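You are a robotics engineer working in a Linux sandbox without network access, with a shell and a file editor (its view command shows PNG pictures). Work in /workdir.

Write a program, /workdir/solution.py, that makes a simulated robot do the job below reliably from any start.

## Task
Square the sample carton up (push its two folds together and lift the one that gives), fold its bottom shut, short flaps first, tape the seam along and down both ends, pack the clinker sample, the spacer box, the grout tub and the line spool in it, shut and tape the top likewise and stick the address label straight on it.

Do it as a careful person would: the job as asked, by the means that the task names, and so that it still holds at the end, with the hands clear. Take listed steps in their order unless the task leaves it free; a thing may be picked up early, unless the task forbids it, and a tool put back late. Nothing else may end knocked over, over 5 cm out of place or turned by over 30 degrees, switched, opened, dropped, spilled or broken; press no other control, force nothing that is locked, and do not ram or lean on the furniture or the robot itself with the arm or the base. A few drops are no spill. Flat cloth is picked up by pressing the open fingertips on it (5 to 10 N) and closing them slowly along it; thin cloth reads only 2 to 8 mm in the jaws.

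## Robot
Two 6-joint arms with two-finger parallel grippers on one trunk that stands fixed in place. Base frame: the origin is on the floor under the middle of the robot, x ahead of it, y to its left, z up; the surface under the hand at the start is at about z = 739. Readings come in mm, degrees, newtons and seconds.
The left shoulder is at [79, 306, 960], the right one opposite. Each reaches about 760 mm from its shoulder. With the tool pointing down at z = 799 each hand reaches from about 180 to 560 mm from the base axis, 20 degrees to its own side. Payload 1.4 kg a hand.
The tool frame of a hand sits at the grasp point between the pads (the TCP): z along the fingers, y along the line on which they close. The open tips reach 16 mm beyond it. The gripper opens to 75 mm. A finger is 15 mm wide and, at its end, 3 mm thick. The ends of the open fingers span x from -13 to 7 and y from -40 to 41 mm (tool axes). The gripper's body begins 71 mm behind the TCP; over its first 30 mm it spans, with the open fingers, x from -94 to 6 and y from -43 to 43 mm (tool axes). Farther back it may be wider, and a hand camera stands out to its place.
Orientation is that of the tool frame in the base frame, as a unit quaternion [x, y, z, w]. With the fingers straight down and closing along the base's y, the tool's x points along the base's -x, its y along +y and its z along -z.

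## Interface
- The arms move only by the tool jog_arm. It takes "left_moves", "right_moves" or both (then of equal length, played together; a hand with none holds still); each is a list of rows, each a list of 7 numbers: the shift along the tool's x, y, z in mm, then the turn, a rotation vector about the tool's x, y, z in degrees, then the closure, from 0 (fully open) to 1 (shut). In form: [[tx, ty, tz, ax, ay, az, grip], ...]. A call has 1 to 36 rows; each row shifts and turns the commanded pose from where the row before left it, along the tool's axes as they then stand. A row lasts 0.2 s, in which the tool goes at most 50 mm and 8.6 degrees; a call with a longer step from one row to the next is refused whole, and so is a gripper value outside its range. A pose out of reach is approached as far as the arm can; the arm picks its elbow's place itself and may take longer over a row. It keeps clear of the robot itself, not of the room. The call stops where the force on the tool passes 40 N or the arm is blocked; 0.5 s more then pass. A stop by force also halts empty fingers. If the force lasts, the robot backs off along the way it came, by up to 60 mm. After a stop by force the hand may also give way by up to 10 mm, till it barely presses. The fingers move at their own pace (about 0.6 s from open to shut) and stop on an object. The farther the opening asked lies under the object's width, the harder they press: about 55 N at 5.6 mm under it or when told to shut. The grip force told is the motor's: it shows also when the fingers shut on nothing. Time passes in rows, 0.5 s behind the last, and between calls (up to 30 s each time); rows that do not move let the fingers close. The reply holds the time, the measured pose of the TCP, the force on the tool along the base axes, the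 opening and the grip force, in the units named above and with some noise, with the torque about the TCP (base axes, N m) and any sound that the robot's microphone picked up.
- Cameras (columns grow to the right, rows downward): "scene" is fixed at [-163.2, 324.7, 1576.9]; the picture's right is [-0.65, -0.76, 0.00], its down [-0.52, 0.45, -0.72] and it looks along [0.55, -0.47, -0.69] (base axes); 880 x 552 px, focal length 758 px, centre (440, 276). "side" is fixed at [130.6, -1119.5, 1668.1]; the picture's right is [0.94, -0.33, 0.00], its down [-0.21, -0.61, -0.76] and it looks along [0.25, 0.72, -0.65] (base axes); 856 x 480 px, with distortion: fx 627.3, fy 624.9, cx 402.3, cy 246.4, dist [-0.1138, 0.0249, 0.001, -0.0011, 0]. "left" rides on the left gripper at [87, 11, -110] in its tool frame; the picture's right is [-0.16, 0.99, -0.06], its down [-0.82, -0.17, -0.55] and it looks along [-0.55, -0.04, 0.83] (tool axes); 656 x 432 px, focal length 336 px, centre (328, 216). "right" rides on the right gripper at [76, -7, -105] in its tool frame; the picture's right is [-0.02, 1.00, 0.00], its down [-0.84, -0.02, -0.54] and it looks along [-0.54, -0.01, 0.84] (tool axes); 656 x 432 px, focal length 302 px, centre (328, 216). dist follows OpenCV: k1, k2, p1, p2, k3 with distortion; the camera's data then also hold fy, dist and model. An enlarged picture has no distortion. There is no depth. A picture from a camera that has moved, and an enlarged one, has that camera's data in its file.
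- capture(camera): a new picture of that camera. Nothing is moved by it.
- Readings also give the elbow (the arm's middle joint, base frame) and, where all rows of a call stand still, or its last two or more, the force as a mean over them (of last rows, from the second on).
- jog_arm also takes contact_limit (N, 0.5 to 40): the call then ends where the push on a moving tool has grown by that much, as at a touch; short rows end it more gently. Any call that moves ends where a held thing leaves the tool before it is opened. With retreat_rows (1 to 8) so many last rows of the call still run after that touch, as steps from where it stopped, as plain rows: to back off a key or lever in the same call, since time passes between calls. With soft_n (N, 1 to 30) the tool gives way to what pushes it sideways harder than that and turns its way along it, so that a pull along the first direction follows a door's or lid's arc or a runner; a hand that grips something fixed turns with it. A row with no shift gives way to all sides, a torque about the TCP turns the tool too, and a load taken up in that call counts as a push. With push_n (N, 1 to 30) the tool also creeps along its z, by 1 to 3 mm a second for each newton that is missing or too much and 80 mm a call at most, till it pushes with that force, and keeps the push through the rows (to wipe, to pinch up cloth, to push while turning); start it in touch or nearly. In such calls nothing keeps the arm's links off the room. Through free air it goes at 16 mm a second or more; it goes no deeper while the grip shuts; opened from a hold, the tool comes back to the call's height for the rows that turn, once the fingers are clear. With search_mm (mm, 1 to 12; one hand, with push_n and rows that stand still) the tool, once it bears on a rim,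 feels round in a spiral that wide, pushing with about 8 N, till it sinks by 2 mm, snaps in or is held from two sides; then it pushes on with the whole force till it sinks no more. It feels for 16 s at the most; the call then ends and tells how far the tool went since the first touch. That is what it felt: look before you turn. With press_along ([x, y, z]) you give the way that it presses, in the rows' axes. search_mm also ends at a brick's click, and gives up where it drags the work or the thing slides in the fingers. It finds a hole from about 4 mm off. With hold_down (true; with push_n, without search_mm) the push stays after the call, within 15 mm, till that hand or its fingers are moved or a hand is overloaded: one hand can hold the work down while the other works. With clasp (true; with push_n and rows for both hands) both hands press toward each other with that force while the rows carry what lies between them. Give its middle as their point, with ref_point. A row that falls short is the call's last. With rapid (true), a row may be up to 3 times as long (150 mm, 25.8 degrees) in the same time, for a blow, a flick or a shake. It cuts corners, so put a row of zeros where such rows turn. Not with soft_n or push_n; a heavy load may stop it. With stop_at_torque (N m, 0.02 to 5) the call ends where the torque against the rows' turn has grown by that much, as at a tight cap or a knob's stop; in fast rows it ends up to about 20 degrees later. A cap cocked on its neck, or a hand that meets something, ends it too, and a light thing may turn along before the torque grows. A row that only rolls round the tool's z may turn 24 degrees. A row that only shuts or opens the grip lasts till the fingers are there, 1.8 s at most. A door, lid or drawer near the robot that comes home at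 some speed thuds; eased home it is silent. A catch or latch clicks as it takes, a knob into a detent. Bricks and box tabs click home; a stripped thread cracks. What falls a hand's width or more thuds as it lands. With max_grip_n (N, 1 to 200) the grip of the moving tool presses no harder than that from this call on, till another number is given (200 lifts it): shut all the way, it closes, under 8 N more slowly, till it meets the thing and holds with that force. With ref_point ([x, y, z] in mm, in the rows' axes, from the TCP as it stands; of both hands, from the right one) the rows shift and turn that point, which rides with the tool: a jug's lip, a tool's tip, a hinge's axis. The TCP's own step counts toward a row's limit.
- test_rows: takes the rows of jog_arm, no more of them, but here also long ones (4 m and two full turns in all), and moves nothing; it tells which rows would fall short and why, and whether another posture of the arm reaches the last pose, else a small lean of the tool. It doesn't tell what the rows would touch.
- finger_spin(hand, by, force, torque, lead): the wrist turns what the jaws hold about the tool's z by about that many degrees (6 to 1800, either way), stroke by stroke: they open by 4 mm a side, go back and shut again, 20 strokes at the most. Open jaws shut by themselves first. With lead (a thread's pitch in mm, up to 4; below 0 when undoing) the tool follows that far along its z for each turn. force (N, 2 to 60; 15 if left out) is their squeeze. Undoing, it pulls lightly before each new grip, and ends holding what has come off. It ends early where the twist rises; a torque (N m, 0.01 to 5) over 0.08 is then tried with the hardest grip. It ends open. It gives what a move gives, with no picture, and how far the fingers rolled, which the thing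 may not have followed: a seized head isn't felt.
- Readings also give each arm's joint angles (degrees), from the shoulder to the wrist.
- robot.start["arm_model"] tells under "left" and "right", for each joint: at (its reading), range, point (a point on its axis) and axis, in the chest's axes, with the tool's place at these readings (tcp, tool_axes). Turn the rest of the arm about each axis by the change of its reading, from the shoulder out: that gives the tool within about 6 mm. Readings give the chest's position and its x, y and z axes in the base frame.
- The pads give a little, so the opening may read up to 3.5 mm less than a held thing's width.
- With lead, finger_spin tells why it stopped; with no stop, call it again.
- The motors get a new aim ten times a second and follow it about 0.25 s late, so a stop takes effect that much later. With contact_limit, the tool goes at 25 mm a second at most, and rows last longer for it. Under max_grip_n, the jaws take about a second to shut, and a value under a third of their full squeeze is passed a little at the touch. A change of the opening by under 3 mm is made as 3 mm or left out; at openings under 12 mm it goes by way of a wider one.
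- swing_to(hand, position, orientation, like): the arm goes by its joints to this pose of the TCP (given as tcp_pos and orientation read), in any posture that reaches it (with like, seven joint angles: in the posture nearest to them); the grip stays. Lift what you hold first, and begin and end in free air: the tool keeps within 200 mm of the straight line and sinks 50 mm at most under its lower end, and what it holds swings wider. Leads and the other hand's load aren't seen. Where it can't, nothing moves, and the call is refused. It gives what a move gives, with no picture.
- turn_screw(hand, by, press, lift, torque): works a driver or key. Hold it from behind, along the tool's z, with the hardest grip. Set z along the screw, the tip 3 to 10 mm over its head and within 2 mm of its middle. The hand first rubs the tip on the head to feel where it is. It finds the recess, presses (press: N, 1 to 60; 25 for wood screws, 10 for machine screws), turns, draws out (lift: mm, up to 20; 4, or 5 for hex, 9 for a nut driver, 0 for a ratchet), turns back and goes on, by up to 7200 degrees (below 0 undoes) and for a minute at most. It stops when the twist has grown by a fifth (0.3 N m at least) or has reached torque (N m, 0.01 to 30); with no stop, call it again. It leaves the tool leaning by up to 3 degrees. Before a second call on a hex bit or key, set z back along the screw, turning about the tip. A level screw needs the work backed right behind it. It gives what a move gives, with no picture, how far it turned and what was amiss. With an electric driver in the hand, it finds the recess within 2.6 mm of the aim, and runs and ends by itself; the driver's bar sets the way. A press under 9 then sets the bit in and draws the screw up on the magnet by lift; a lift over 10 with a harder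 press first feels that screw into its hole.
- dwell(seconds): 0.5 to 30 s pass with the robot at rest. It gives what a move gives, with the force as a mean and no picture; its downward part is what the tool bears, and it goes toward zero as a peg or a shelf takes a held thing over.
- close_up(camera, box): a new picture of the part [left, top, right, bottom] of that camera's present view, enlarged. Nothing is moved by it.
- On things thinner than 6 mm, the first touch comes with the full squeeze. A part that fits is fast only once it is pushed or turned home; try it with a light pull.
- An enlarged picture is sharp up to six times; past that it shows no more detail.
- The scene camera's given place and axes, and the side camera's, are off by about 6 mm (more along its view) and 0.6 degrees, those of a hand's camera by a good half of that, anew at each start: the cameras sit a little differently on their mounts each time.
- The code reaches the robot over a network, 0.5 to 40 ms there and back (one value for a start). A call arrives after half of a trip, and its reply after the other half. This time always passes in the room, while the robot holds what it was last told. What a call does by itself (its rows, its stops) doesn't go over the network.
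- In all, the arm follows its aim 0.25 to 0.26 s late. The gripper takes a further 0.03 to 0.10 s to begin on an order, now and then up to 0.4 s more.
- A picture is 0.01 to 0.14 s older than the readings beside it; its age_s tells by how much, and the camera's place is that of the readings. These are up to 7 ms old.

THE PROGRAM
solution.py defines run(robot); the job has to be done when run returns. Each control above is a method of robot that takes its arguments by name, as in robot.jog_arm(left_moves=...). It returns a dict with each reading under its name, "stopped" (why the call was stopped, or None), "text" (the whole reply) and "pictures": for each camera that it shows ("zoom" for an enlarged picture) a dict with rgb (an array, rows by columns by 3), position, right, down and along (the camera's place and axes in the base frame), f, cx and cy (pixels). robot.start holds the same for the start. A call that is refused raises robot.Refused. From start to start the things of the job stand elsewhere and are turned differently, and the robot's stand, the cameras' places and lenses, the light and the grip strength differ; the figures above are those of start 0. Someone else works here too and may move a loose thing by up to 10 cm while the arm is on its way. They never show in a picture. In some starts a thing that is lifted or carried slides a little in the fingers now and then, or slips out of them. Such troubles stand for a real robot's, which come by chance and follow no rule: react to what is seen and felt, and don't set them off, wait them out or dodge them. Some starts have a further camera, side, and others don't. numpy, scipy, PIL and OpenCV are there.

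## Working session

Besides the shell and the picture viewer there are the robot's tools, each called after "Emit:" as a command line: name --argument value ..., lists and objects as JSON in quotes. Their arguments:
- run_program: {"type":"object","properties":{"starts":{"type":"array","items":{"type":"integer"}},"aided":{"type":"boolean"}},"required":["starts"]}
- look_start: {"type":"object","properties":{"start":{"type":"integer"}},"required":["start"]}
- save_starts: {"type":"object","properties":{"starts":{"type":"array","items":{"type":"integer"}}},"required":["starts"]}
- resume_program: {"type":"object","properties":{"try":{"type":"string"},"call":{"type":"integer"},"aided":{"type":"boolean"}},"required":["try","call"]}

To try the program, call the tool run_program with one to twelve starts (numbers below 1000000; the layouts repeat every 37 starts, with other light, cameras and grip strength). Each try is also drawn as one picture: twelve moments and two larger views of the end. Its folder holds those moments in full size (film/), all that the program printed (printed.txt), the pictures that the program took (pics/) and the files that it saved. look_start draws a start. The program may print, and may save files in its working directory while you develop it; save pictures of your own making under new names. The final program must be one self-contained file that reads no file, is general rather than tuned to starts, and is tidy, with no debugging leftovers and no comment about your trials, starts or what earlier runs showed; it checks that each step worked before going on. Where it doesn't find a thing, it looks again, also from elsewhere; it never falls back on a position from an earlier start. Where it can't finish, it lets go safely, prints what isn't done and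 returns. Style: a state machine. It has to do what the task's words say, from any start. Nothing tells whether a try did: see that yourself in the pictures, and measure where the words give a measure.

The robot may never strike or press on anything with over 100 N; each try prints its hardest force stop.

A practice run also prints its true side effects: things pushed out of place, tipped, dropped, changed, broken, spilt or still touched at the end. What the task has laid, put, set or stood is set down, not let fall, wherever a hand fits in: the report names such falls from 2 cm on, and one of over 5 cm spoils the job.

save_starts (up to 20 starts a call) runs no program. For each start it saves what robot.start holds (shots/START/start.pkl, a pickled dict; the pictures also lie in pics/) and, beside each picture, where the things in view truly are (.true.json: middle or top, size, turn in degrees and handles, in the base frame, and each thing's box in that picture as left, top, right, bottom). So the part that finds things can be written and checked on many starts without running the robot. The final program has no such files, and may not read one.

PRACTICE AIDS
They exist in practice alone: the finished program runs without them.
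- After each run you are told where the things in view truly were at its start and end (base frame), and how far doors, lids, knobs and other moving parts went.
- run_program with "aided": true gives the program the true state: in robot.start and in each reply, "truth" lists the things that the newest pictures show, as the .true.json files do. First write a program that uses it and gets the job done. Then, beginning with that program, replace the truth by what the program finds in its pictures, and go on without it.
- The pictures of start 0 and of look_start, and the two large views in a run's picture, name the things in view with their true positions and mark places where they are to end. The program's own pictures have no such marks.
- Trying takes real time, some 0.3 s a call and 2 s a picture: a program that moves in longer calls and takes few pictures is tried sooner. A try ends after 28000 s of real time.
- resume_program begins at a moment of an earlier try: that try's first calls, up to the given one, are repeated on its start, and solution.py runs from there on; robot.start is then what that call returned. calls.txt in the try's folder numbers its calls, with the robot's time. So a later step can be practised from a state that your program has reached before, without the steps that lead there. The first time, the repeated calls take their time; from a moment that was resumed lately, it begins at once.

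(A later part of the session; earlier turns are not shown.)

Emit:
run_program --starts '[350,319,320,321,322,323,324,325,326,327,328,329]'

```text
start 350: the program ran to its end; ended at 1873 s after 1587 calls; force stops 0; side effects: none; picture: runs/123_start350/film.png
truly, at the start (base frame, mm): sample carton middle [501.0, -99.0, 740.0], turned -116.0 degrees; clinker sample middle [404.0, 122.0, 751.0], turned -129.0 degrees; sample carton inside top [461.0, -80.0, 821.0], turned -116.0 degrees; spacer box middle [510.0, 90.0, 755.0], turned -7.0 degrees; grout tub middle [699.0, -13.0, 758.0], turned 57.0 degrees; line spool middle [474.0, 265.0, 755.0], turned -139.0 degrees; address label middle [645.0, 124.0, 813.0], turned -103.0 degrees; sample carton back bottom flap middle [348.0, -203.0, 749.0], turned to 0.0 degrees (shut 90.0, open 0.0); sample carton right bottom flap middle [339.0, -232.0, 742.0], turned to -0.0 degrees (shut 90.0, open 0.0); sample carton left bottom flap middle [435.0, -34.0, 746.0], turned to 0.0 degrees (shut 90.0, open 0.0); sample carton front bottom flap middle [419.0, -59.0, 740.0], turned to 0.0 degrees (shut 90.0, open 0.0); sample carton back wall middle [430.0, -243.0, 749.0], turned to 178.0 degrees (shut 90.0, open 0.0); sample carton right wall middle [417.0, -270.0, 742.0], turned to 2.0 degrees (shut 90.0, open 0.0); sample carton left wall middle [514.0, -72.0, 746.0], turned to 2.0 degrees (shut 90.0, open 0.0); crayon pack middle [614.0, 329.0, 748.0], turned -30.0 degrees; sample carton back top flap middle [512.0, -283.0, 749.0], turned to 0.0 degrees (shut 90.0, open 0.0)
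truly, at the end (base frame, mm): sample carton middle [552.0, -156.0, 790.0], turned -58.0 degrees; clinker sample middle [447.0, -196.0, 758.0], turned -62.0 degrees; sample carton inside top [483.0, -200.0, 746.0], turned -58.0 degrees; spacer box middle [520.0, -187.0, 762.0], turned 123.0 degrees; grout tub middle [511.0, -272.0, 765.0], turned 76.0 degrees; line spool middle [471.0, -118.0, 763.0], turned -151.0 degrees; address label middle [448.0, -222.0, 843.0], turned -149.0 degrees; red tape gun middle [478.0, -510.0, 767.0], turned 51.0 degrees; sample carton back wall middle [416.0, -248.0, 790.0], turned to 91.7 degrees (shut 90.0, open 0.0); sample carton back top flap middle [450.0, -226.0, 841.0], turned to 90.2 degrees (shut 90.0, open 0.0); sample carton right top flap middle [521.0, -263.0, 837.0], turned to 89.9 degrees (shut 90.0, open 0.0); crayon pack middle [614.0, 329.0, 748.0], turned -30.0 degrees; spare tape roll middle [505.0, -706.0, 761.0], turned -94.0 degrees; sample carton back bottom flap middle [450.0, -226.0, 740.0], turned to 90.0 degrees (shut 90.0, open 0.0); sample carton right wall middle [544.0, -297.0, 790.0], turned to 88.3 degrees (shut 90.0, open 0.0); sample carton left top flap middle [446.0, -141.0, 837.0], turned to 89.9 degrees (shut 90.0, open 0.0)
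truly, parts that move: sample carton back bottom flap turns from 90 (shut) to 0 (open) degrees: 0 at the start, -20.5 to 90.3 on the way, 90 at the end; sample carton right bottom flap turns from 90 (shut) to 0 (open) degrees: -0 at the start, -0.4 to 125.9 on the way, 89.7 at the end; sample carton left bottom flap turns from 90 (shut) to 0 (open) degrees: 0 at the start, 0 to 127.5 on the way, 89.7 at the end; sample carton front bottom flap turns from 90 (shut) to 0 (open) degrees: 0 at the start, -21.4 to 90.3 on the way, 90 at the end; sample carton back wall turns from 90 (shut) to 0 (open) degrees: 178 at the start, 45 to 178 on the way, 91.7 at the end; sample carton right wall turns from 90 (shut) to 0 (open) degrees: 2 at the start, 2 to 135 on the way, 88.3 at the end; sample carton left wall turns from 90 (shut) to 0 (open) degrees: 2 at the start, 2 to 135 on the way, 88.3 at the end; sample carton back top flap turns from 90 (shut) to 0 (open) degrees: 0 at the start, -20.7 to 90.3 on the way, 90.2 at the end
Trouble in trying to square the carton up: stopped in row 7 (left hand): the held thing left the tool; the commanded pose is now the measured one
The carton is packed, taped and labelled.

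start 319: the program ran to its end; ended at 1771 s after 1485 calls; force stops 0; side effects: none; picture: runs/123_start319/film.png
truly, at the start (base frame, mm): sample carton middle [434.0, -96.0, 751.0], turned -84.0 degrees; clinker sample middle [366.0, 97.0, 761.0], turned 67.0 degrees; sample carton inside top [390.0, -100.0, 832.0], turned -84.0 degrees; spacer box middle [455.0, 182.0, 767.0], turned -148.0 degrees; grout tub middle [386.0, 288.0, 767.0], turned 45.0 degrees; line spool middle [625.0, 12.0, 767.0], turned -45.0 degrees; address label middle [585.0, 139.0, 824.0], turned -85.0 degrees; sample carton front bottom flap middle [343.0, -105.0, 751.0], turned to 0.0 degrees (shut 90.0, open 0.0); sample carton left bottom flap middle [344.0, -75.0, 757.0], turned to 0.0 degrees (shut 90.0, open 0.0); sample carton back bottom flap middle [359.0, -264.0, 760.0], turned to 0.0 degrees (shut 90.0, open 0.0); sample carton left wall middle [431.0, -66.0, 757.0], turned to 2.0 degrees (shut 90.0, open 0.0); sample carton right bottom flap middle [366.0, -294.0, 753.0], turned to -0.0 degrees (shut 90.0, open 0.0); sample carton back wall middle [450.0, -255.0, 760.0], turned to 178.0 degrees (shut 90.0, open 0.0); sample carton right wall middle [453.0, -285.0, 753.0], turned to 2.0 degrees (shut 90.0, open 0.0); sample carton left top flap middle [518.0, -58.0, 757.0], turned to 0.0 degrees (shut 90.0, open 0.0); sample carton front top flap middle [525.0, -87.0, 751.0], turned to 0.0 degrees (shut 90.0, open 0.0)
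truly, at the end (base frame, mm): sample carton middle [567.0, -155.0, 801.0], turned -54.0 degrees; clinker sample middle [461.0, -193.0, 768.0], turned 124.0 degrees; sample carton inside top [501.0, -203.0, 757.0], turned -54.0 degrees; grout tub middle [526.0, -264.0, 775.0], turned -40.0 degrees; line spool middle [489.0, -116.0, 774.0], turned 35.0 degrees; address label middle [467.0, -226.0, 854.0], turned -145.0 degrees; crayon pack middle [520.0, 355.0, 759.0], turned 13.0 degrees; sample carton back wall middle [431.0, -247.0, 801.0], turned to 87.8 degrees (shut 90.0, open 0.0); red tape gun middle [525.0, -522.0, 778.0], turned 64.0 degrees; sample carton back top flap middle [464.0, -222.0, 852.0], turned to 90.2 degrees (shut 90.0, open 0.0); sample carton right top flap middle [543.0, -257.0, 848.0], turned to 89.9 degrees (shut 90.0, open 0.0); sample carton back bottom flap middle [464.0, -222.0, 751.0], turned to 90.0 degrees (shut 90.0, open 0.0); sample carton right wall middle [565.0, -291.0, 801.0], turned to 92.2 degrees (shut 90.0, open 0.0); sample carton left top flap middle [456.0, -144.0, 848.0], turned to 89.9 degrees (shut 90.0, open 0.0); spare tape roll middle [574.0, -690.0, 772.0], turned 95.0 degrees; sample carton right bottom flap middle [543.0, -257.0, 754.0], turned to 89.7 degrees (shut 90.0, open 0.0)
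truly, parts that move: sample carton front bottom flap turns from 90 (shut) to 0 (open) degrees: 0 at the start, -21.6 to 90.3 on the way, 90 at the end; sample carton left bottom flap turns from 90 (shut) to 0 (open) degrees: 0 at the start, -0.6 to 127.6 on the way, 89.7 at the end; sample carton back bottom flap turns from 90 (shut) to 0 (open) degrees: 0 at the start, -20.4 to 90.3 on the way, 90 at the end; sample carton left wall turns from 90 (shut) to 0 (open) degrees: 2 at the start, 2 to 135 on the way, 92.2 at the end; sample carton right bottom flap turns from 90 (shut) to 0 (open) degrees: -0 at the start, -0 to 125.7 on the way, 89.7 at the end; sample carton back wall turns from 90 (shut) to 0 (open) degrees: 178 at the start, 45 to 178 on the way, 87.8 at the end; sample carton right wall turns from 90 (shut) to 0 (open) degrees: 2 at the start, 2 to 135 on the way, 92.2 at the end; sample carton left top flap turns from 90 (shut) to 0 (open) degrees: 0 at the start, -2.3 to 121.6 on the way, 89.9 at the end
The carton is packed, taped and labelled.

start 320: the program ran to its end; ended at 1838 s after 1565 calls; force stops 0; side effects: none; picture: runs/123_start320/film.png
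truly, at the start (base frame, mm): sample carton middle [484.0, -286.0, 749.0], turned -76.0 degrees; clinker sample middle [445.0, -102.0, 759.0], turned -145.0 degrees; sample carton inside top [441.0, -297.0, 831.0], turned -76.0 degrees; spacer box middle [577.0, -12.0, 764.0], turned -16.0 degrees; grout tub middle [637.0, 54.0, 767.0], turned 133.0 degrees; line spool middle [471.0, 38.0, 764.0], turned -10.0 degrees; address label middle [689.0, -52.0, 822.0], turned -90.0 degrees; sample carton left bottom flap middle [392.0, -279.0, 756.0], turned to 0.0 degrees (shut 90.0, open 0.0); sample carton front bottom flap middle [395.0, -309.0, 749.0], turned to 0.0 degrees (shut 90.0, open 0.0); sample carton left wall middle [476.0, -257.0, 756.0], turned to 2.0 degrees (shut 90.0, open 0.0); sample carton left top flap middle [561.0, -236.0, 756.0], turned to 0.0 degrees (shut 90.0, open 0.0); sample carton back bottom flap middle [434.0, -464.0, 758.0], turned to 0.0 degrees (shut 90.0, open 0.0); sample carton front top flap middle [572.0, -264.0, 749.0], turned to 0.0 degrees (shut 90.0, open 0.0); sample carton back wall middle [523.0, -441.0, 758.0], turned to 178.0 degrees (shut 90.0, open 0.0); sample carton back top flap middle [611.0, -419.0, 758.0], turned to 0.0 degrees (shut 90.0, open 0.0)
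truly, at the end (base frame, mm): sample carton middle [551.0, -150.0, 800.0], turned -53.0 degrees; clinker sample middle [450.0, -196.0, 766.0], turned 122.0 degrees; sample carton inside top [486.0, -200.0, 755.0], turned -53.0 degrees; spacer box middle [520.0, -180.0, 771.0], turned 128.0 degrees; grout tub middle [519.0, -262.0, 774.0], turned 65.0 degrees; line spool middle [474.0, -118.0, 771.0], turned 116.0 degrees; address label middle [452.0, -220.0, 852.0], turned -143.0 degrees; sample carton back wall middle [418.0, -246.0, 800.0], turned to 88.7 degrees (shut 90.0, open 0.0); sample carton back top flap middle [451.0, -222.0, 850.0], turned to 90.2 degrees (shut 90.0, open 0.0); sample carton right top flap middle [528.0, -254.0, 846.0], turned to 89.9 degrees (shut 90.0, open 0.0); sample carton back bottom flap middle [451.0, -222.0, 749.0], turned to 90.0 degrees (shut 90.0, open 0.0); sample carton right wall middle [552.0, -287.0, 800.0], turned to 91.3 degrees (shut 90.0, open 0.0); sample carton left top flap middle [441.0, -142.0, 846.0], turned to 89.9 degrees (shut 90.0, open 0.0); red tape gun middle [555.0, -657.0, 776.0], turned -18.0 degrees
truly, parts that move: sample carton left bottom flap turns from 90 (shut) to 0 (open) degrees: 0 at the start, -0.4 to 127.3 on the way, 89.7 at the end; sample carton front bottom flap turns from 90 (shut) to 0 (open) degrees: 0 at the start, -21.3 to 90.3 on the way, 90 at the end; sample carton left wall turns from 90 (shut) to 0 (open) degrees: 2 at the start, 2 to 135 on the way, 91.3 at the end; sample carton left top flap turns from 90 (shut) to 0 (open) degrees: 0 at the start, -0.9 to 124.6 on the way, 89.9 at the end; sample carton back bottom flap turns from 90 (shut) to 0 (open) degrees: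 0 at the start, -20.6 to 90.3 on the way, 90 at the end; sample carton front top flap turns from 90 (shut) to 0 (open) degrees: 0 at the start, -20.3 to 90.3 on the way, 90.2 at the end; sample carton back wall turns from 90 (shut) to 0 (open) degrees: 178 at the start, 45 to 178 on the way, 88.7 at the end; sample carton back top flap turns from 90 (shut) to 0 (open) degrees: 0 at the start, -21.2 to 90.3 on the way, 90.2 at the end
The carton is packed, taped and labelled.

start 321: the program ran to its end; ended at 1893 s after 1557 calls; force stops 1, the hardest at 40 N; side effects: none; picture: runs/123_start321/film.png
truly, at the start (base frame, mm): sample carton middle [423.0, -55.0, 737.0], turned -79.0 degrees; clinker sample middle [263.0, 152.0, 748.0], turned 60.0 degrees; sample carton inside top [379.0, -64.0, 819.0], turned -79.0 degrees; spacer box middle [350.0, 330.0, 753.0], turned 122.0 degrees; grout tub middle [431.0, 251.0, 755.0], turned 27.0 degrees; line spool middle [434.0, 102.0, 754.0], turned 155.0 degrees; address label middle [530.0, 189.0, 811.0], turned -85.0 degrees; sample carton left bottom flap middle [332.0, -42.0, 744.0], turned to 0.0 degrees (shut 90.0, open 0.0); sample carton front bottom flap middle [334.0, -73.0, 737.0], turned to 0.0 degrees (shut 90.0, open 0.0); sample carton left wall middle [417.0, -26.0, 744.0], turned to 2.0 degrees (shut 90.0, open 0.0); sample carton back bottom flap middle [364.0, -230.0, 747.0], turned to 0.0 degrees (shut 90.0, open 0.0); sample carton right bottom flap middle [374.0, -258.0, 740.0], turned to -0.0 degrees (shut 90.0, open 0.0); sample carton back wall middle [454.0, -212.0, 747.0], turned to 178.0 degrees (shut 90.0, open 0.0); sample carton left top flap middle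 [503.0, -9.0, 744.0], turned to 0.0 degrees (shut 90.0, open 0.0); sample carton front top flap middle [513.0, -38.0, 737.0], turned to 0.0 degrees (shut 90.0, open 0.0); sample carton right wall middle [460.0, -242.0, 740.0], turned to 2.0 degrees (shut 90.0, open 0.0)
truly, at the end (base frame, mm): sample carton middle [559.0, -151.0, 788.0], turned -53.0 degrees; clinker sample middle [460.0, -197.0, 755.0], turned 126.0 degrees; sample carton inside top [494.0, -200.0, 743.0], turned -53.0 degrees; spacer box middle [531.0, -183.0, 759.0], turned -55.0 degrees; grout tub middle [530.0, -266.0, 762.0], turned -71.0 degrees; line spool middle [484.0, -119.0, 761.0], turned -110.0 degrees; address label middle [252.0, 431.0, 884.0], turned 142.0 degrees; crayon pack middle [465.0, 399.0, 746.0], turned 24.0 degrees; red tape gun middle [470.0, -489.0, 764.0], turned 35.0 degrees; sample carton back wall middle [425.0, -245.0, 788.0], turned to 87.8 degrees (shut 90.0, open 0.0); spare tape roll middle [511.0, -640.0, 760.0], turned -85.0 degrees; sample carton back top flap middle [457.0, -220.0, 838.0], turned to 90.2 degrees (shut 90.0, open 0.0); label feeder middle [556.0, 191.0, 773.0], turned -85.0 degrees; sample carton right top flap middle [536.0, -254.0, 835.0], turned to 90.0 degrees (shut 90.0, open 0.0); sample carton back bottom flap middle [457.0, -220.0, 737.0], turned to 90.0 degrees (shut 90.0, open 0.0); sample carton right wall middle [559.0, -287.0, 788.0], turned to 92.2 degrees (shut 90.0, open 0.0)
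truly, parts that move: sample carton left bottom flap turns from 90 (shut) to 0 (open) degrees: 0 at the start, 0 to 127.6 on the way, 89.7 at the end; sample carton front bottom flap turns from 90 (shut) to 0 (open) degrees: 0 at the start, -21.3 to 90.3 on the way, 90 at the end; sample carton left wall turns from 90 (shut) to 0 (open) degrees: 2 at the start, 2 to 135 on the way, 92.2 at the end; sample carton back bottom flap turns from 90 (shut) to 0 (open) degrees: 0 at the start, -20.3 to 90.3 on the way, 90 at the end; sample carton right bottom flap turns from 90 (shut) to 0 (open) degrees: -0 at the start, -0 to 126 on the way, 89.7 at the end; sample carton back wall turns from 90 (shut) to 0 (open) degrees: 178 at the start, 45 to 178 on the way, 87.8 at the end; sample carton left top flap turns from 90 (shut) to 0 (open) degrees: 0 at the start, -0.9 to 123.5 on the way, 90 at the end; sample carton front top flap turns from 90 (shut) to 0 (open) degrees: 0 at the start, -20.3 to 90.3 on the way, 90.3 at the end
Trouble in trying to pack the grout tub: stopped in row 6 (right hand): the held thing left the tool; the commanded pose is now the measured one
Trouble in trying to stick the label on: stopped in row 1 (left hand): the force on the tool passed its limit at 40 N (the readings are from after the stop); the commanded pose is now the measured one
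Trouble in trying to stick the label on: there is no room to take the label
Trouble in trying to stick the label on: there is no room to look at the work
Trouble in trying to stick the label on: there is no room to look at the work
Trouble in trying to stick the label on: there is no room to look at the work
Trouble in trying to stick the label on: there is no room to look at the work
Trouble in trying to stick the label on: there is no room to look at the work
Not done: stick the label on; put the tape gun back

start 322: the program ran to its end; ended at 1789 s after 1499 calls; force stops 0; side effects: none; picture: runs/123_start322/film.png
truly, at the start (base frame, mm): sample carton middle [384.0, -142.0, 739.0], turned -71.0 degrees; clinker sample middle [303.0, 86.0, 751.0], turned -57.0 degrees; sample carton inside top [342.0, -156.0, 821.0], turned -71.0 degrees; spacer box middle [436.0, 88.0, 755.0], turned -129.0 degrees; grout tub middle [257.0, 330.0, 757.0], turned -60.0 degrees; line spool middle [317.0, 226.0, 755.0], turned -159.0 degrees; address label middle [447.0, 218.0, 813.0], turned -85.0 degrees; sample carton left bottom flap middle [292.0, -141.0, 746.0], turned to 0.0 degrees (shut 90.0, open 0.0); sample carton left wall middle [375.0, -114.0, 746.0], turned to 2.0 degrees (shut 90.0, open 0.0); sample carton front bottom flap middle [298.0, -171.0, 739.0], turned to 0.0 degrees (shut 90.0, open 0.0); sample carton back wall middle [435.0, -294.0, 749.0], turned to 178.0 degrees (shut 90.0, open 0.0); sample carton back bottom flap middle [349.0, -323.0, 749.0], turned to 0.0 degrees (shut 90.0, open 0.0); sample carton left top flap middle [458.0, -86.0, 746.0], turned to 0.0 degrees (shut 90.0, open 0.0); sample carton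 front top flap middle [471.0, -113.0, 739.0], turned to 0.0 degrees (shut 90.0, open 0.0); sample carton right bottom flap middle [362.0, -350.0, 742.0], turned to -0.0 degrees (shut 90.0, open 0.0); sample carton right wall middle [445.0, -322.0, 742.0], turned to 2.0 degrees (shut 90.0, open 0.0)
truly, at the end (base frame, mm): sample carton middle [565.0, -152.0, 790.0], turned -53.0 degrees; clinker sample middle [465.0, -196.0, 758.0], turned -54.0 degrees; sample carton inside top [500.0, -201.0, 745.0], turned -53.0 degrees; spacer box middle [534.0, -180.0, 761.0], turned 125.0 degrees; grout tub middle [533.0, -265.0, 764.0], turned 156.0 degrees; line spool middle [488.0, -116.0, 762.0], turned 176.0 degrees; address label middle [466.0, -220.0, 842.0], turned -143.0 degrees; crayon pack middle [480.0, 346.0, 748.0], turned 1.0 degrees; red tape gun middle [458.0, -483.0, 766.0], turned 10.0 degrees; label feeder middle [473.0, 220.0, 775.0], turned -85.0 degrees; sample carton back wall middle [430.0, -245.0, 790.0], turned to 87.9 degrees (shut 90.0, open 0.0); sample carton back top flap middle [463.0, -221.0, 840.0], turned to 90.2 degrees (shut 90.0, open 0.0); spare tape roll middle [520.0, -698.0, 762.0], turned -86.0 degrees; sample carton right top flap middle [542.0, -254.0, 837.0], turned to 89.9 degrees (shut 90.0, open 0.0); sample carton back bottom flap middle [463.0, -221.0, 739.0], turned to 90.0 degrees (shut 90.0, open 0.0); sample carton right wall middle [565.0, -288.0, 790.0], turned to 92.1 degrees (shut 90.0, open 0.0)
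truly, parts that move: sample carton left bottom flap turns from 90 (shut) to 0 (open) degrees: 0 at the start, 0 to 128.2 on the way, 89.7 at the end; sample carton left wall turns from 90 (shut) to 0 (open) degrees: 2 at the start, 2 to 135 on the way, 92.1 at the end; sample carton front bottom flap turns from 90 (shut) to 0 (open) degrees: 0 at the start, -21.4 to 90.3 on the way, 90 at the end; sample carton back wall turns from 90 (shut) to 0 (open) degrees: 178 at the start, 45 to 178 on the way, 87.9 at the end; sample carton back bottom flap turns from 90 (shut) to 0 (open) degrees: 0 at the start, -20.5 to 90.3 on the way, 90 at the end; sample carton left top flap turns from 90 (shut) to 0 (open) degrees: 0 at the start, -2.1 to 122.4 on the way, 89.9 at the end; sample carton front top flap turns from 90 (shut) to 0 (open) degrees: 0 at the start, -20.4 to 90.3 on the way, 90.2 at the end; sample carton right bottom flap turns from 90 (shut) to 0 (open) degrees: -0 at the start, -0.5 to 125.6 on the way, 89.7 at the end
The carton is packed, taped and labelled.

start 323: the program ran to its end; ended at 1789 s after 1535 calls; force stops 0; side effects: none; picture: runs/123_start323/film.png
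truly, at the start (base frame, mm): sample carton middle [401.0, -53.0, 749.0], turned -75.0 degrees; clinker sample middle [248.0, 153.0, 760.0], turned 96.0 degrees; sample carton inside top [358.0, -64.0, 831.0], turned -75.0 degrees; spacer box middle [386.0, 200.0, 764.0], turned -82.0 degrees; grout tub middle [277.0, 256.0, 766.0], turned -127.0 degrees; line spool middle [379.0, 309.0, 767.0], turned -94.0 degrees; address label middle [494.0, 177.0, 822.0], turned -70.0 degrees; sample carton left bottom flap middle [309.0, -47.0, 756.0], turned to 0.0 degrees (shut 90.0, open 0.0); sample carton front bottom flap middle [313.0, -77.0, 749.0], turned to 0.0 degrees (shut 90.0, open 0.0); sample carton left wall middle [393.0, -24.0, 756.0], turned to 2.0 degrees (shut 90.0, open 0.0); sample carton back bottom flap middle [354.0, -231.0, 759.0], turned to 0.0 degrees (shut 90.0, open 0.0); sample carton left top flap middle [478.0, -1.0, 756.0], turned to 0.0 degrees (shut 90.0, open 0.0); sample carton right bottom flap middle [366.0, -259.0, 752.0], turned to -0.0 degrees (shut 90.0, open 0.0); sample carton back wall middle [443.0, -207.0, 759.0], turned to 178.0 degrees (shut 90.0, open 0.0); label feeder middle [519.0, 186.0, 785.0], turned -70.0 degrees; sample carton front top flap middle [489.0, -29.0, 749.0], turned to 0.0 degrees (shut 90.0, open 0.0)
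truly, at the end (base frame, mm): sample carton middle [561.0, -153.0, 800.0], turned -54.0 degrees; clinker sample middle [463.0, -196.0, 767.0], turned 123.0 degrees; sample carton inside top [495.0, -201.0, 755.0], turned -54.0 degrees; spacer box middle [528.0, -188.0, 772.0], turned 124.0 degrees; grout tub middle [520.0, -262.0, 773.0], turned 73.0 degrees; line spool middle [485.0, -114.0, 774.0], turned -75.0 degrees; address label middle [461.0, -221.0, 853.0], turned -144.0 degrees; crayon pack middle [424.0, 410.0, 758.0], turned -32.0 degrees; red tape gun middle [447.0, -443.0, 776.0], turned -12.0 degrees; sample carton back wall middle [425.0, -244.0, 800.0], turned to 87.8 degrees (shut 90.0, open 0.0); spare tape roll middle [509.0, -617.0, 771.0], turned -83.0 degrees; label feeder middle [519.0, 186.0, 785.0], turned -70.0 degrees; sample carton back top flap middle [458.0, -220.0, 850.0], turned to 90.2 degrees (shut 90.0, open 0.0); sample carton right top flap middle [536.0, -255.0, 847.0], turned to 89.9 degrees (shut 90.0, open 0.0); sample carton back bottom flap middle [458.0, -220.0, 749.0], turned to 90.0 degrees (shut 90.0, open 0.0); sample carton right wall middle [559.0, -289.0, 800.0], turned to 92.2 degrees (shut 90.0, open 0.0)
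truly, parts that move: sample carton left bottom flap turns from 90 (shut) to 0 (open) degrees: 0 at the start, -1.5 to 126.8 on the way, 89.7 at the end; sample carton front bottom flap turns from 90 (shut) to 0 (open) degrees: 0 at the start, -21.1 to 90.3 on the way, 90 at the end; sample carton left wall turns from 90 (shut) to 0 (open) degrees: 2 at the start, 2 to 135 on the way, 92.2 at the end; sample carton back bottom flap turns from 90 (shut) to 0 (open) degrees: 0 at the start, -20.7 to 90.3 on the way, 90 at the end; sample carton left top flap turns from 90 (shut) to 0 (open) degrees: 0 at the start, -2.4 to 123 on the way, 89.9 at the end; sample carton right bottom flap turns from 90 (shut) to 0 (open) degrees: -0 at the start, -0 to 126.3 on the way, 89.7 at the end; sample carton back wall turns from 90 (shut) to 0 (open) degrees: 178 at the start, 45 to 178 on the way, 87.8 at the end; sample carton front top flap turns from 90 (shut) to 0 (open) degrees: 0 at the start, -20.3 to 90.3 on the way, 90.2 at the end
The carton is packed, taped and labelled.

start 324: the program ran to its end; ended at 1692 s after 1482 calls; force stops 0; side effects: none; picture: runs/123_start324/film.png
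truly, at the start (base frame, mm): sample carton middle [514.0, -209.0, 738.0], turned -110.0 degrees; clinker sample middle [604.0, 153.0, 748.0], turned 12.0 degrees; sample carton inside top [472.0, -193.0, 820.0], turned -110.0 degrees; spacer box middle [441.0, 200.0, 755.0], turned 86.0 degrees; grout tub middle [458.0, 94.0, 756.0], turned -165.0 degrees; line spool middle [406.0, -2.0, 755.0], turned 26.0 degrees; address label middle [620.0, 40.0, 812.0], turned -91.0 degrees; sample carton front bottom flap middle [428.0, -177.0, 738.0], turned to 0.0 degrees (shut 90.0, open 0.0); sample carton left bottom flap middle [442.0, -150.0, 745.0], turned to 0.0 degrees (shut 90.0, open 0.0); sample carton back bottom flap middle [372.0, -327.0, 748.0], turned to 0.0 degrees (shut 90.0, open 0.0); sample carton right bottom flap middle [365.0, -356.0, 741.0], turned to -0.0 degrees (shut 90.0, open 0.0); sample carton left wall middle [524.0, -181.0, 745.0], turned to 2.0 degrees (shut 90.0, open 0.0); sample carton back wall middle [458.0, -359.0, 748.0], turned to 178.0 degrees (shut 90.0, open 0.0); sample carton right wall middle [447.0, -387.0, 741.0], turned to 2.0 degrees (shut 90.0, open 0.0); sample carton left top flap middle [606.0, -211.0, 745.0], turned to 0.0 degrees (shut 90.0, open 0.0); sample carton front top flap middle [599.0, -241.0, 738.0], turned to 0.0 degrees (shut 90.0, open 0.0)
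truly, at the end (base frame, mm): sample carton middle [538.0, -180.0, 789.0], turned -56.0 degrees; clinker sample middle [430.0, -218.0, 756.0], turned -57.0 degrees; sample carton inside top [470.0, -226.0, 744.0], turned -56.0 degrees; spacer box middle [502.0, -201.0, 762.0], turned -55.0 degrees; grout tub middle [498.0, -287.0, 764.0], turned 153.0 degrees; line spool middle [454.0, -139.0, 762.0], turned 166.0 degrees; address label middle [434.0, -244.0, 842.0], turned -146.0 degrees; sample carton back wall middle [399.0, -267.0, 789.0], turned to 87.8 degrees (shut 90.0, open 0.0); sample carton back top flap middle [432.0, -244.0, 840.0], turned to 90.2 degrees (shut 90.0, open 0.0); sample carton right top flap middle [509.0, -281.0, 836.0], turned to 89.9 degrees (shut 90.0, open 0.0); sample carton back bottom flap middle [432.0, -244.0, 738.0], turned to 90.0 degrees (shut 90.0, open 0.0); red tape gun middle [503.0, -647.0, 766.0], turned 14.0 degrees; sample carton right wall middle [531.0, -316.0, 789.0], turned to 92.2 degrees (shut 90.0, open 0.0); sample carton left top flap middle [427.0, -165.0, 836.0], turned to 89.9 degrees (shut 90.0, open 0.0); crayon pack middle [577.0, 247.0, 748.0], turned 14.0 degrees; sample carton front top flap middle [504.0, -203.0, 840.0], turned to 90.2 degrees (shut 90.0, open 0.0)
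truly, parts that move: sample carton front bottom flap turns from 90 (shut) to 0 (open) degrees: 0 at the start, -21.2 to 90.3 on the way, 90 at the end; sample carton left bottom flap turns from 90 (shut) to 0 (open) degrees: 0 at the start, 0 to 127.2 on the way, 89.7 at the end; sample carton back bottom flap turns from 90 (shut) to 0 (open) degrees: 0 at the start, -20.8 to 90.3 on the way, 90 at the end; sample carton right bottom flap turns from 90 (shut) to 0 (open) degrees: -0 at the start, -0 to 126.2 on the way, 89.7 at the end; sample carton left wall turns from 90 (shut) to 0 (open) degrees: 2 at the start, 2 to 135 on the way, 92.2 at the end; sample carton back wall turns from 90 (shut) to 0 (open) degrees: 178 at the start, 45 to 178 on the way, 87.8 at the end; sample carton right wall turns from 90 (shut) to 0 (open) degrees: 2 at the start, 2 to 135 on the way, 92.2 at the end; sample carton left top flap turns from 90 (shut) to 0 (open) degrees: 0 at the start, -0.7 to 123.4 on the way, 89.9 at the end
The carton is packed, taped and labelled.

start 325: the program ran to its end; ended at 1759 s after 1505 calls; force stops 0; side effects: none; picture: runs/123_start325/film.png
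truly, at the start (base frame, mm): sample carton middle [526.0, -323.0, 746.0], turned -90.0 degrees; clinker sample middle [348.0, -51.0, 757.0], turned 56.0 degrees; sample carton inside top [481.0, -323.0, 828.0], turned -90.0 degrees; spacer box middle [411.0, 182.0, 761.0], turned -59.0 degrees; grout tub middle [347.0, 77.0, 764.0], turned 61.0 degrees; line spool middle [509.0, -154.0, 763.0], turned 28.0 degrees; address label middle [607.0, -3.0, 819.0], turned -87.0 degrees; sample carton left bottom flap middle [438.0, -293.0, 753.0], turned to 0.0 degrees (shut 90.0, open 0.0); sample carton front bottom flap middle [434.0, -324.0, 746.0], turned to 0.0 degrees (shut 90.0, open 0.0); sample carton left wall middle [526.0, -293.0, 753.0], turned to 2.0 degrees (shut 90.0, open 0.0); sample carton back bottom flap middle [435.0, -483.0, 755.0], turned to 0.0 degrees (shut 90.0, open 0.0); crayon pack middle [537.0, 200.0, 755.0], turned -17.0 degrees; sample carton right bottom flap middle [439.0, -514.0, 749.0], turned to -0.0 degrees (shut 90.0, open 0.0); sample carton left top flap middle [613.0, -293.0, 753.0], turned to 0.0 degrees (shut 90.0, open 0.0); sample carton front top flap middle [617.0, -323.0, 746.0], turned to 0.0 degrees (shut 90.0, open 0.0); sample carton back wall middle [526.0, -483.0, 755.0], turned to 178.0 degrees (shut 90.0, open 0.0)
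truly, at the end (base frame, mm): sample carton middle [541.0, -188.0, 796.0], turned -57.0 degrees; clinker sample middle [436.0, -222.0, 765.0], turned 119.0 degrees; sample carton inside top [472.0, -232.0, 752.0], turned -57.0 degrees; spacer box middle [505.0, -208.0, 768.0], turned 123.0 degrees; grout tub middle [498.0, -297.0, 771.0], turned -71.0 degrees; line spool middle [462.0, -145.0, 770.0], turned 91.0 degrees; address label middle [436.0, -248.0, 849.0], turned -147.0 degrees; sample carton back wall middle [402.0, -274.0, 796.0], turned to 89.1 degrees (shut 90.0, open 0.0); sample carton back top flap middle [436.0, -252.0, 847.0], turned to 90.2 degrees (shut 90.0, open 0.0); crayon pack middle [537.0, 200.0, 755.0], turned -17.0 degrees; sample carton back bottom flap middle [436.0, -252.0, 746.0], turned to 90.0 degrees (shut 90.0, open 0.0); sample carton right wall middle [532.0, -325.0, 796.0], turned to 90.9 degrees (shut 90.0, open 0.0); sample carton left top flap middle [432.0, -172.0, 843.0], turned to 89.9 degrees (shut 90.0, open 0.0); sample carton front top flap middle [506.0, -210.0, 847.0], turned to 90.2 degrees (shut 90.0, open 0.0); red tape gun middle [524.0, -689.0, 773.0], turned -11.0 degrees; sample carton left wall middle [410.0, -137.0, 796.0], turned to 90.9 degrees (shut 90.0, open 0.0)
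truly, parts that move: sample carton left bottom flap turns from 90 (shut) to 0 (open) degrees: 0 at the start, 0 to 127 on the way, 89.7 at the end; sample carton front bottom flap turns from 90 (shut) to 0 (open) degrees: 0 at the start, -21.3 to 90.3 on the way, 90 at the end; sample carton left wall turns from 90 (shut) to 0 (open) degrees: 2 at the start, 2 to 135 on the way, 90.9 at the end; sample carton back bottom flap turns from 90 (shut) to 0 (open) degrees: 0 at the start, -20.7 to 90.3 on the way, 90 at the end; sample carton right bottom flap turns from 90 (shut) to 0 (open) degrees: -0 at the start, -0 to 126 on the way, 89.7 at the end; sample carton left top flap turns from 90 (shut) to 0 (open) degrees: 0 at the start, -0.9 to 124.1 on the way, 89.9 at the end; sample carton front top flap turns from 90 (shut) to 0 (open) degrees: 0 at the start, -20.8 to 90.3 on the way, 90.2 at the end; sample carton back wall turns from 90 (shut) to 0 (open) degrees: 178 at the start, 45 to 178 on the way, 89.1 at the end
The carton is packed, taped and labelled.

start 326: the program ran to its end; ended at 1844 s after 1563 calls; force stops 0; side effects: none; picture: runs/123_start326/film.png
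truly, at the start (base frame, mm): sample carton middle [522.0, -287.0, 741.0], turned -58.0 degrees; clinker sample middle [405.0, -96.0, 751.0], turned -4.0 degrees; sample carton inside top [484.0, -310.0, 823.0], turned -58.0 degrees; spacer box middle [412.0, 156.0, 758.0], turned 4.0 degrees; grout tub middle [441.0, 64.0, 757.0], turned -7.0 degrees; line spool middle [348.0, 4.0, 757.0], turned -35.0 degrees; address label middle [533.0, -7.0, 815.0], turned -98.0 degrees; sample carton left bottom flap middle [431.0, -307.0, 748.0], turned to 0.0 degrees (shut 90.0, open 0.0); sample carton front bottom flap middle [444.0, -335.0, 741.0], turned to 0.0 degrees (shut 90.0, open 0.0); sample carton left wall middle [506.0, -261.0, 748.0], turned to 2.0 degrees (shut 90.0, open 0.0); sample carton back bottom flap middle [528.0, -471.0, 751.0], turned to 0.0 degrees (shut 90.0, open 0.0); sample carton left top flap middle [580.0, -215.0, 748.0], turned to 0.0 degrees (shut 90.0, open 0.0); sample carton front top flap middle [599.0, -239.0, 741.0], turned to 0.0 degrees (shut 90.0, open 0.0); sample carton right bottom flap middle [547.0, -494.0, 744.0], turned to -0.0 degrees (shut 90.0, open 0.0); sample carton back wall middle [606.0, -423.0, 751.0], turned to 178.0 degrees (shut 90.0, open 0.0); crayon pack middle [573.0, 239.0, 750.0], turned 12.0 degrees
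truly, at the end (base frame, mm): sample carton middle [520.0, -209.0, 792.0], turned -58.0 degrees; clinker sample middle [410.0, -238.0, 758.0], turned -60.0 degrees; sample carton inside top [450.0, -252.0, 747.0], turned -58.0 degrees; spacer box middle [485.0, -232.0, 765.0], turned 120.0 degrees; grout tub middle [471.0, -315.0, 764.0], turned -65.0 degrees; line spool middle [437.0, -160.0, 764.0], turned 103.0 degrees; address label middle [415.0, -272.0, 844.0], turned -148.0 degrees; sample carton back wall middle [377.0, -289.0, 792.0], turned to 87.8 degrees (shut 90.0, open 0.0); sample carton back top flap middle [412.0, -268.0, 842.0], turned to 90.2 degrees (shut 90.0, open 0.0); sample carton right top flap middle [487.0, -309.0, 839.0], turned to 89.9 degrees (shut 90.0, open 0.0); sample carton back bottom flap middle [412.0, -268.0, 741.0], turned to 90.0 degrees (shut 90.0, open 0.0); sample carton right wall middle [507.0, -345.0, 792.0], turned to 92.2 degrees (shut 90.0, open 0.0); sample carton left top flap middle [410.0, -189.0, 839.0], turned to 89.9 degrees (shut 90.0, open 0.0); sample carton right bottom flap middle [487.0, -309.0, 745.0], turned to 89.7 degrees (shut 90.0, open 0.0); sample carton front top flap middle [485.0, -230.0, 842.0], turned to 90.2 degrees (shut 90.0, open 0.0); crayon pack middle [573.0, 239.0, 750.0], turned 12.0 degrees
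truly, parts that move: sample carton left bottom flap turns from 90 (shut) to 0 (open) degrees: 0 at the start, -2 to 126.2 on the way, 89.7 at the end; sample carton front bottom flap turns from 90 (shut) to 0 (open) degrees: 0 at the start, -21.4 to 90.3 on the way, 90 at the end; sample carton left wall turns from 90 (shut) to 0 (open) degrees: 2 at the start, 2 to 135 on the way, 92.2 at the end; sample carton back bottom flap turns from 90 (shut) to 0 (open) degrees: 0 at the start, -20.4 to 90.3 on the way, 90 at the end; sample carton left top flap turns from 90 (shut) to 0 (open) degrees: 0 at the start, -1.9 to 119.1 on the way, 89.9 at the end; sample carton front top flap turns from 90 (shut) to 0 (open) degrees: 0 at the start, -20.4 to 90.3 on the way, 90.2 at the end; sample carton right bottom flap turns from 90 (shut) to 0 (open) degrees: -0 at the start, -0.4 to 124.9 on the way, 89.7 at the end; sample carton back wall turns from 90 (shut) to 0 (open) degrees: 178 at the start, 45 to 178 on the way, 87.8 at the end
The carton is packed, taped and labelled.

start 327: the program ran to its end; ended at 1826 s after 1591 calls; force stops 0; side effects: none; picture: runs/123_start327/film.png
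truly, at the start (base frame, mm): sample carton middle [454.0, -313.0, 735.0], turned -79.0 degrees; clinker sample middle [434.0, -62.0, 746.0], turned 95.0 degrees; sample carton inside top [411.0, -322.0, 817.0], turned -79.0 degrees; spacer box middle [451.0, 94.0, 749.0], turned -131.0 degrees; grout tub middle [503.0, 15.0, 753.0], turned 108.0 degrees; line spool middle [567.0, -98.0, 751.0], turned 74.0 degrees; address label middle [673.0, -84.0, 808.0], turned -86.0 degrees; sample carton left bottom flap middle [363.0, -301.0, 742.0], turned to 0.0 degrees (shut 90.0, open 0.0); sample carton front bottom flap middle [365.0, -331.0, 735.0], turned to 0.0 degrees (shut 90.0, open 0.0); sample carton left wall middle [449.0, -283.0, 742.0], turned to 2.0 degrees (shut 90.0, open 0.0); sample carton back bottom flap middle [396.0, -488.0, 744.0], turned to 0.0 degrees (shut 90.0, open 0.0); sample carton right bottom flap middle [406.0, -516.0, 738.0], turned to -0.0 degrees (shut 90.0, open 0.0); sample carton back wall middle [486.0, -470.0, 744.0], turned to 178.0 degrees (shut 90.0, open 0.0); sample carton left top flap middle [534.0, -266.0, 742.0], turned to 0.0 degrees (shut 90.0, open 0.0); sample carton front top flap middle [544.0, -295.0, 735.0], turned to 0.0 degrees (shut 90.0, open 0.0); sample carton right wall middle [492.0, -500.0, 738.0], turned to 2.0 degrees (shut 90.0, open 0.0)
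truly, at the end (base frame, mm): sample carton middle [541.0, -153.0, 786.0], turned -54.0 degrees; clinker sample middle [441.0, -189.0, 754.0], turned -59.0 degrees; sample carton inside top [475.0, -201.0, 741.0], turned -54.0 degrees; grout tub middle [500.0, -261.0, 760.0], turned 83.0 degrees; line spool middle [465.0, -112.0, 758.0], turned -177.0 degrees; address label middle [443.0, -223.0, 838.0], turned -145.0 degrees; sample carton back wall middle [405.0, -244.0, 786.0], turned to 87.8 degrees (shut 90.0, open 0.0); sample carton back top flap middle [438.0, -220.0, 836.0], turned to 90.2 degrees (shut 90.0, open 0.0); sample carton right top flap middle [516.0, -255.0, 832.0], turned to 90.0 degrees (shut 90.0, open 0.0); sample carton back bottom flap middle [438.0, -220.0, 735.0], turned to 90.0 degrees (shut 90.0, open 0.0); sample carton right wall middle [539.0, -289.0, 786.0], turned to 92.2 degrees (shut 90.0, open 0.0); sample carton left top flap middle [430.0, -142.0, 832.0], turned to 90.0 degrees (shut 90.0, open 0.0); red tape gun middle [507.0, -728.0, 762.0], turned 8.0 degrees; sample carton front top flap middle [508.0, -177.0, 836.0], turned to 90.2 degrees (shut 90.0, open 0.0)
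truly, parts that move: sample carton left bottom flap turns from 90 (shut) to 0 (open) degrees: 0 at the start, 0 to 128.4 on the way, 89.7 at the end; sample carton front bottom flap turns from 90 (shut) to 0 (open) degrees: 0 at the start, -21.8 to 90.3 on the way, 90 at the end; sample carton left wall turns from 90 (shut) to 0 (open) degrees: 2 at the start, 2 to 135 on the way, 92.2 at the end; sample carton back bottom flap turns from 90 (shut) to 0 (open) degrees: 0 at the start, -20.9 to 90.3 on the way, 90 at the end; sample carton right bottom flap turns from 90 (shut) to 0 (open) degrees: -0 at the start, -0.7 to 126.2 on the way, 89.7 at the end; sample carton back wall turns from 90 (shut) to 0 (open) degrees: 178 at the start, 45 to 178 on the way, 87.8 at the end; sample carton left top flap turns from 90 (shut) to 0 (open) degrees: 0 at the start, -1.3 to 124.5 on the way, 90 at the end; sample carton front top flap turns from 90 (shut) to 0 (open) degrees: 0 at the start, -20.8 to 90.3 on the way, 90.2 at the end
The carton is packed, taped and labelled.

start 328: the program ran to its end; ended at 1575 s after 1305 calls; force stops 0; side effects: none; picture: runs/123_start328/film.png
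truly, at the start (base frame, mm): sample carton middle [450.0, -191.0, 741.0], turned -96.0 degrees; clinker sample middle [369.0, 13.0, 752.0], turned -165.0 degrees; sample carton inside top [405.0, -186.0, 823.0], turned -96.0 degrees; spacer box middle [525.0, 123.0, 756.0], turned -16.0 degrees; grout tub middle [411.0, 122.0, 760.0], turned -85.0 degrees; line spool middle [313.0, 164.0, 759.0], turned 63.0 degrees; address label middle [553.0, 7.0, 815.0], turned -84.0 degrees; sample carton left bottom flap middle [366.0, -151.0, 748.0], turned to 0.0 degrees (shut 90.0, open 0.0); sample carton front bottom flap middle [359.0, -180.0, 741.0], turned to 0.0 degrees (shut 90.0, open 0.0); sample carton left wall middle [453.0, -161.0, 748.0], turned to 2.0 degrees (shut 90.0, open 0.0); crayon pack middle [474.0, 253.0, 751.0], turned 0.0 degrees; sample carton back bottom flap middle [341.0, -339.0, 751.0], turned to 0.0 degrees (shut 90.0, open 0.0); sample carton right bottom flap middle [342.0, -370.0, 744.0], turned to -0.0 degrees (shut 90.0, open 0.0); sample carton back wall middle [432.0, -349.0, 751.0], turned to 178.0 degrees (shut 90.0, open 0.0); sample carton left top flap middle [540.0, -170.0, 748.0], turned to 0.0 degrees (shut 90.0, open 0.0); sample carton front top flap middle [541.0, -201.0, 741.0], turned to 0.0 degrees (shut 90.0, open 0.0)
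truly, at the end (base frame, mm): sample carton middle [533.0, -174.0, 792.0], turned -55.0 degrees; clinker sample middle [429.0, -216.0, 759.0], turned -59.0 degrees; sample carton inside top [466.0, -221.0, 747.0], turned -55.0 degrees; spacer box middle [500.0, -202.0, 764.0], turned -54.0 degrees; grout tub middle [494.0, -287.0, 767.0], turned -140.0 degrees; address label middle [431.0, -241.0, 844.0], turned -145.0 degrees; crayon pack middle [474.0, 253.0, 751.0], turned 0.0 degrees; sample carton back wall middle [396.0, -264.0, 792.0], turned to 88.0 degrees (shut 90.0, open 0.0); sample carton back top flap middle [429.0, -240.0, 842.0], turned to 90.2 degrees (shut 90.0, open 0.0); sample carton right top flap middle [507.0, -276.0, 839.0], turned to 89.9 degrees (shut 90.0, open 0.0); sample carton back bottom flap middle [429.0, -240.0, 741.0], turned to 90.0 degrees (shut 90.0, open 0.0); sample carton right wall middle [529.0, -310.0, 792.0], turned to 92.0 degrees (shut 90.0, open 0.0); red tape gun middle [540.0, -571.0, 768.0], turned 23.0 degrees; sample carton left top flap middle [422.0, -161.0, 839.0], turned to 89.9 degrees (shut 90.0, open 0.0); sample carton front top flap middle [500.0, -198.0, 842.0], turned to 90.2 degrees (shut 90.0, open 0.0); sample carton left wall middle [400.0, -127.0, 792.0], turned to 92.0 degrees (shut 90.0, open 0.0)
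truly, parts that move: sample carton left bottom flap turns from 90 (shut) to 0 (open) degrees: 0 at the start, 0 to 128 on the way, 89.7 at the end; sample carton front bottom flap turns from 90 (shut) to 0 (open) degrees: 0 at the start, -21.4 to 90.3 on the way, 90 at the end; sample carton left wall turns from 90 (shut) to 0 (open) degrees: 2 at the start, 2 to 135 on the way, 92 at the end; sample carton back bottom flap turns from 90 (shut) to 0 (open) degrees: 0 at the start, -20.5 to 90.3 on the way, 90 at the end; sample carton right bottom flap turns from 90 (shut) to 0 (open) degrees: -0 at the start, -0.7 to 126.4 on the way, 89.7 at the end; sample carton back wall turns from 90 (shut) to 0 (open) degrees: 178 at the start, 45 to 178 on the way, 88 at the end; sample carton left top flap turns from 90 (shut) to 0 (open) degrees: 0 at the start, 0 to 122.1 on the way, 89.9 at the end; sample carton front top flap turns from 90 (shut) to 0 (open) degrees: 0 at the start, -20.3 to 90.3 on the way, 90.2 at the end
The carton is packed, taped and labelled.

start 329: the program ran to its end; ended at 1875 s after 1577 calls; force stops 0; side effects: none; picture: runs/123_start329/film.png
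truly, at the start (base frame, mm): sample carton middle [384.0, -266.0, 743.0], turned -85.0 degrees; clinker sample middle [293.0, -31.0, 754.0], turned -95.0 degrees; sample carton inside top [340.0, -270.0, 824.0], turned -85.0 degrees; spacer box middle [371.0, -79.0, 758.0], turned -123.0 degrees; grout tub middle [390.0, 83.0, 759.0], turned -136.0 degrees; line spool middle [314.0, 75.0, 760.0], turned -179.0 degrees; address label middle [530.0, -57.0, 816.0], turned -80.0 degrees; sample carton left bottom flap middle [294.0, -244.0, 749.0], turned to 0.0 degrees (shut 90.0, open 0.0); sample carton front bottom flap middle [293.0, -274.0, 743.0], turned to 0.0 degrees (shut 90.0, open 0.0); sample carton left wall middle [381.0, -236.0, 749.0], turned to 2.0 degrees (shut 90.0, open 0.0); sample carton back bottom flap middle [307.0, -434.0, 752.0], turned to 0.0 degrees (shut 90.0, open 0.0); sample carton right bottom flap middle [314.0, -463.0, 745.0], turned to -0.0 degrees (shut 90.0, open 0.0); sample carton back wall middle [398.0, -425.0, 752.0], turned to 178.0 degrees (shut 90.0, open 0.0); sample carton right wall middle [401.0, -456.0, 745.0], turned to 2.0 degrees (shut 90.0, open 0.0); sample carton left top flap middle [468.0, -228.0, 749.0], turned to 0.0 degrees (shut 90.0, open 0.0); sample carton front top flap middle [475.0, -258.0, 743.0], turned to 0.0 degrees (shut 90.0, open 0.0)
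truly, at the end (base frame, mm): sample carton middle [505.0, -210.0, 793.0], turned -58.0 degrees; clinker sample middle [398.0, -243.0, 761.0], turned -59.0 degrees; sample carton inside top [436.0, -253.0, 749.0], turned -58.0 degrees; spacer box middle [473.0, -236.0, 765.0], turned 122.0 degrees; grout tub middle [460.0, -318.0, 766.0], turned 166.0 degrees; line spool middle [430.0, -168.0, 768.0], turned -72.0 degrees; address label middle [401.0, -273.0, 846.0], turned -147.0 degrees; sample carton back wall middle [365.0, -294.0, 793.0], turned to 88.7 degrees (shut 90.0, open 0.0); red tape gun middle [398.0, -612.0, 770.0], turned -20.0 degrees; sample carton back top flap middle [399.0, -272.0, 844.0], turned to 90.2 degrees (shut 90.0, open 0.0); sample carton right top flap middle [474.0, -312.0, 840.0], turned to 89.9 degrees (shut 90.0, open 0.0); sample carton back bottom flap middle [399.0, -272.0, 743.0], turned to 90.0 degrees (shut 90.0, open 0.0); sample carton right wall middle [494.0, -347.0, 793.0], turned to 91.3 degrees (shut 90.0, open 0.0); sample carton left top flap middle [396.0, -192.0, 840.0], turned to 89.9 degrees (shut 90.0, open 0.0); sample carton right bottom flap middle [474.0, -312.0, 746.0], turned to 89.7 degrees (shut 90.0, open 0.0); sample carton front top flap middle [471.0, -232.0, 844.0], turned to 90.2 degrees (shut 90.0, open 0.0)
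truly, parts that move: sample carton left bottom flap turns from 90 (shut) to 0 (open) degrees: 0 at the start, 0 to 127.3 on the way, 89.7 at the end; sample carton front bottom flap turns from 90 (shut) to 0 (open) degrees: 0 at the start, -21.8 to 90.3 on the way, 90 at the end; sample carton left wall turns from 90 (shut) to 0 (open) degrees: 2 at the start, 2 to 135 on the way, 91.3 at the end; sample carton back bottom flap turns from 90 (shut) to 0 (open) degrees: 0 at the start, -20.4 to 90.3 on the way, 90 at the end; sample carton right bottom flap turns from 90 (shut) to 0 (open) degrees: -0 at the start, -1 to 125.8 on the way, 89.7 at the end; sample carton back wall turns from 90 (shut) to 0 (open) degrees: 178 at the start, 45 to 178 on the way, 88.7 at the end; sample carton right wall turns from 90 (shut) to 0 (open) degrees: 2 at the start, 2 to 135 on the way, 91.3 at the end; sample carton left top flap turns from 90 (shut) to 0 (open) degrees: 0 at the start, -0.2 to 122.4 on the way, 89.9 at the end
The carton is packed, taped and labelled.
```

```bash
cd /workdir; ls runs/123_start321 | head; ls runs/123_start321/pics | tail -20; tail -60 runs/123_start321/calls.txt | cut -c1-220
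```

```text
calls.txt
film
film.png
pics
printed.txt
solution.py
944_zoom.json
944_zoom.png
945_zoom.json
945_zoom.png
955_right.json
955_right.png
956_zoom.json
956_zoom.png
957_zoom.json
957_zoom.png
958_right.json
958_right.png
992_left.json
992_left.png
993_right.json
993_right.png
994_zoom.json
994_zoom.png
995_zoom.json
995_zoom.png
1498 1859.1 s close_up
1499 1859.1 s close_up
1500 1859.4 s test_rows
1501 1860.1 s jog_arm
1502 1860.2 s test_rows
1503 1860.9 s jog_arm
1504 1860.9 s test_rows
1505 1861.7 s jog_arm
1506 1862.4 s swing_to
1507 1862.4 s test_rows
1508 1863.2 s jog_arm
1509 1863.9 s swing_to
1510 1863.9 s test_rows
1511 1864.7 s jog_arm
1512 1864.7 s capture
1513 1864.8 s capture
1514 1864.8 s close_up
1515 1864.9 s close_up
1516 1865.1 s test_rows
1517 1865.8 s jog_arm
1518 1865.9 s test_rows
1519 1866.6 s jog_arm
1520 1866.6 s test_rows
1521 1867.5 s jog_arm
1522 1868.2 s swing_to
1523 1868.2 s test_rows
1524 1869.0 s jog_arm
1525 1869.7 s swing_to
1526 1869.8 s test_rows
1527 1870.5 s jog_arm
1528 1870.5 s capture
1529 1870.6 s capture
1530 1870.6 s close_up
1531 1870.7 s close_up
1532 1870.9 s test_rows
1533 1871.6 s jog_arm
1534 1871.7 s test_rows
1535 1872.4 s jog_arm
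1536 1872.4 s test_rows
1537 1873.2 s jog_arm
1538 1873.9 s swing_to
1539 1874.0 s test_rows
1540 1874.7 s jog_arm
1541 1875.4 s swing_to
1542 1875.5 s test_rows
1543 1876.2 s jog_arm
1544 1876.2 s capture
1545 1876.3 s capture
1546 1876.3 s close_up
1547 1876.4 s close_up
1548 1876.6 s test_rows
1549 1877.3 s jog_arm
1550 1877.3 s test_rows
1551 1878.1 s jog_arm
1552 1878.1 s test_rows
1553 1884.9 s jog_arm
1554 1885.6 s swing_to
1555 1885.7 s test_rows
1556 1892.2 s jog_arm
1557 1892.9 s swing_to
```

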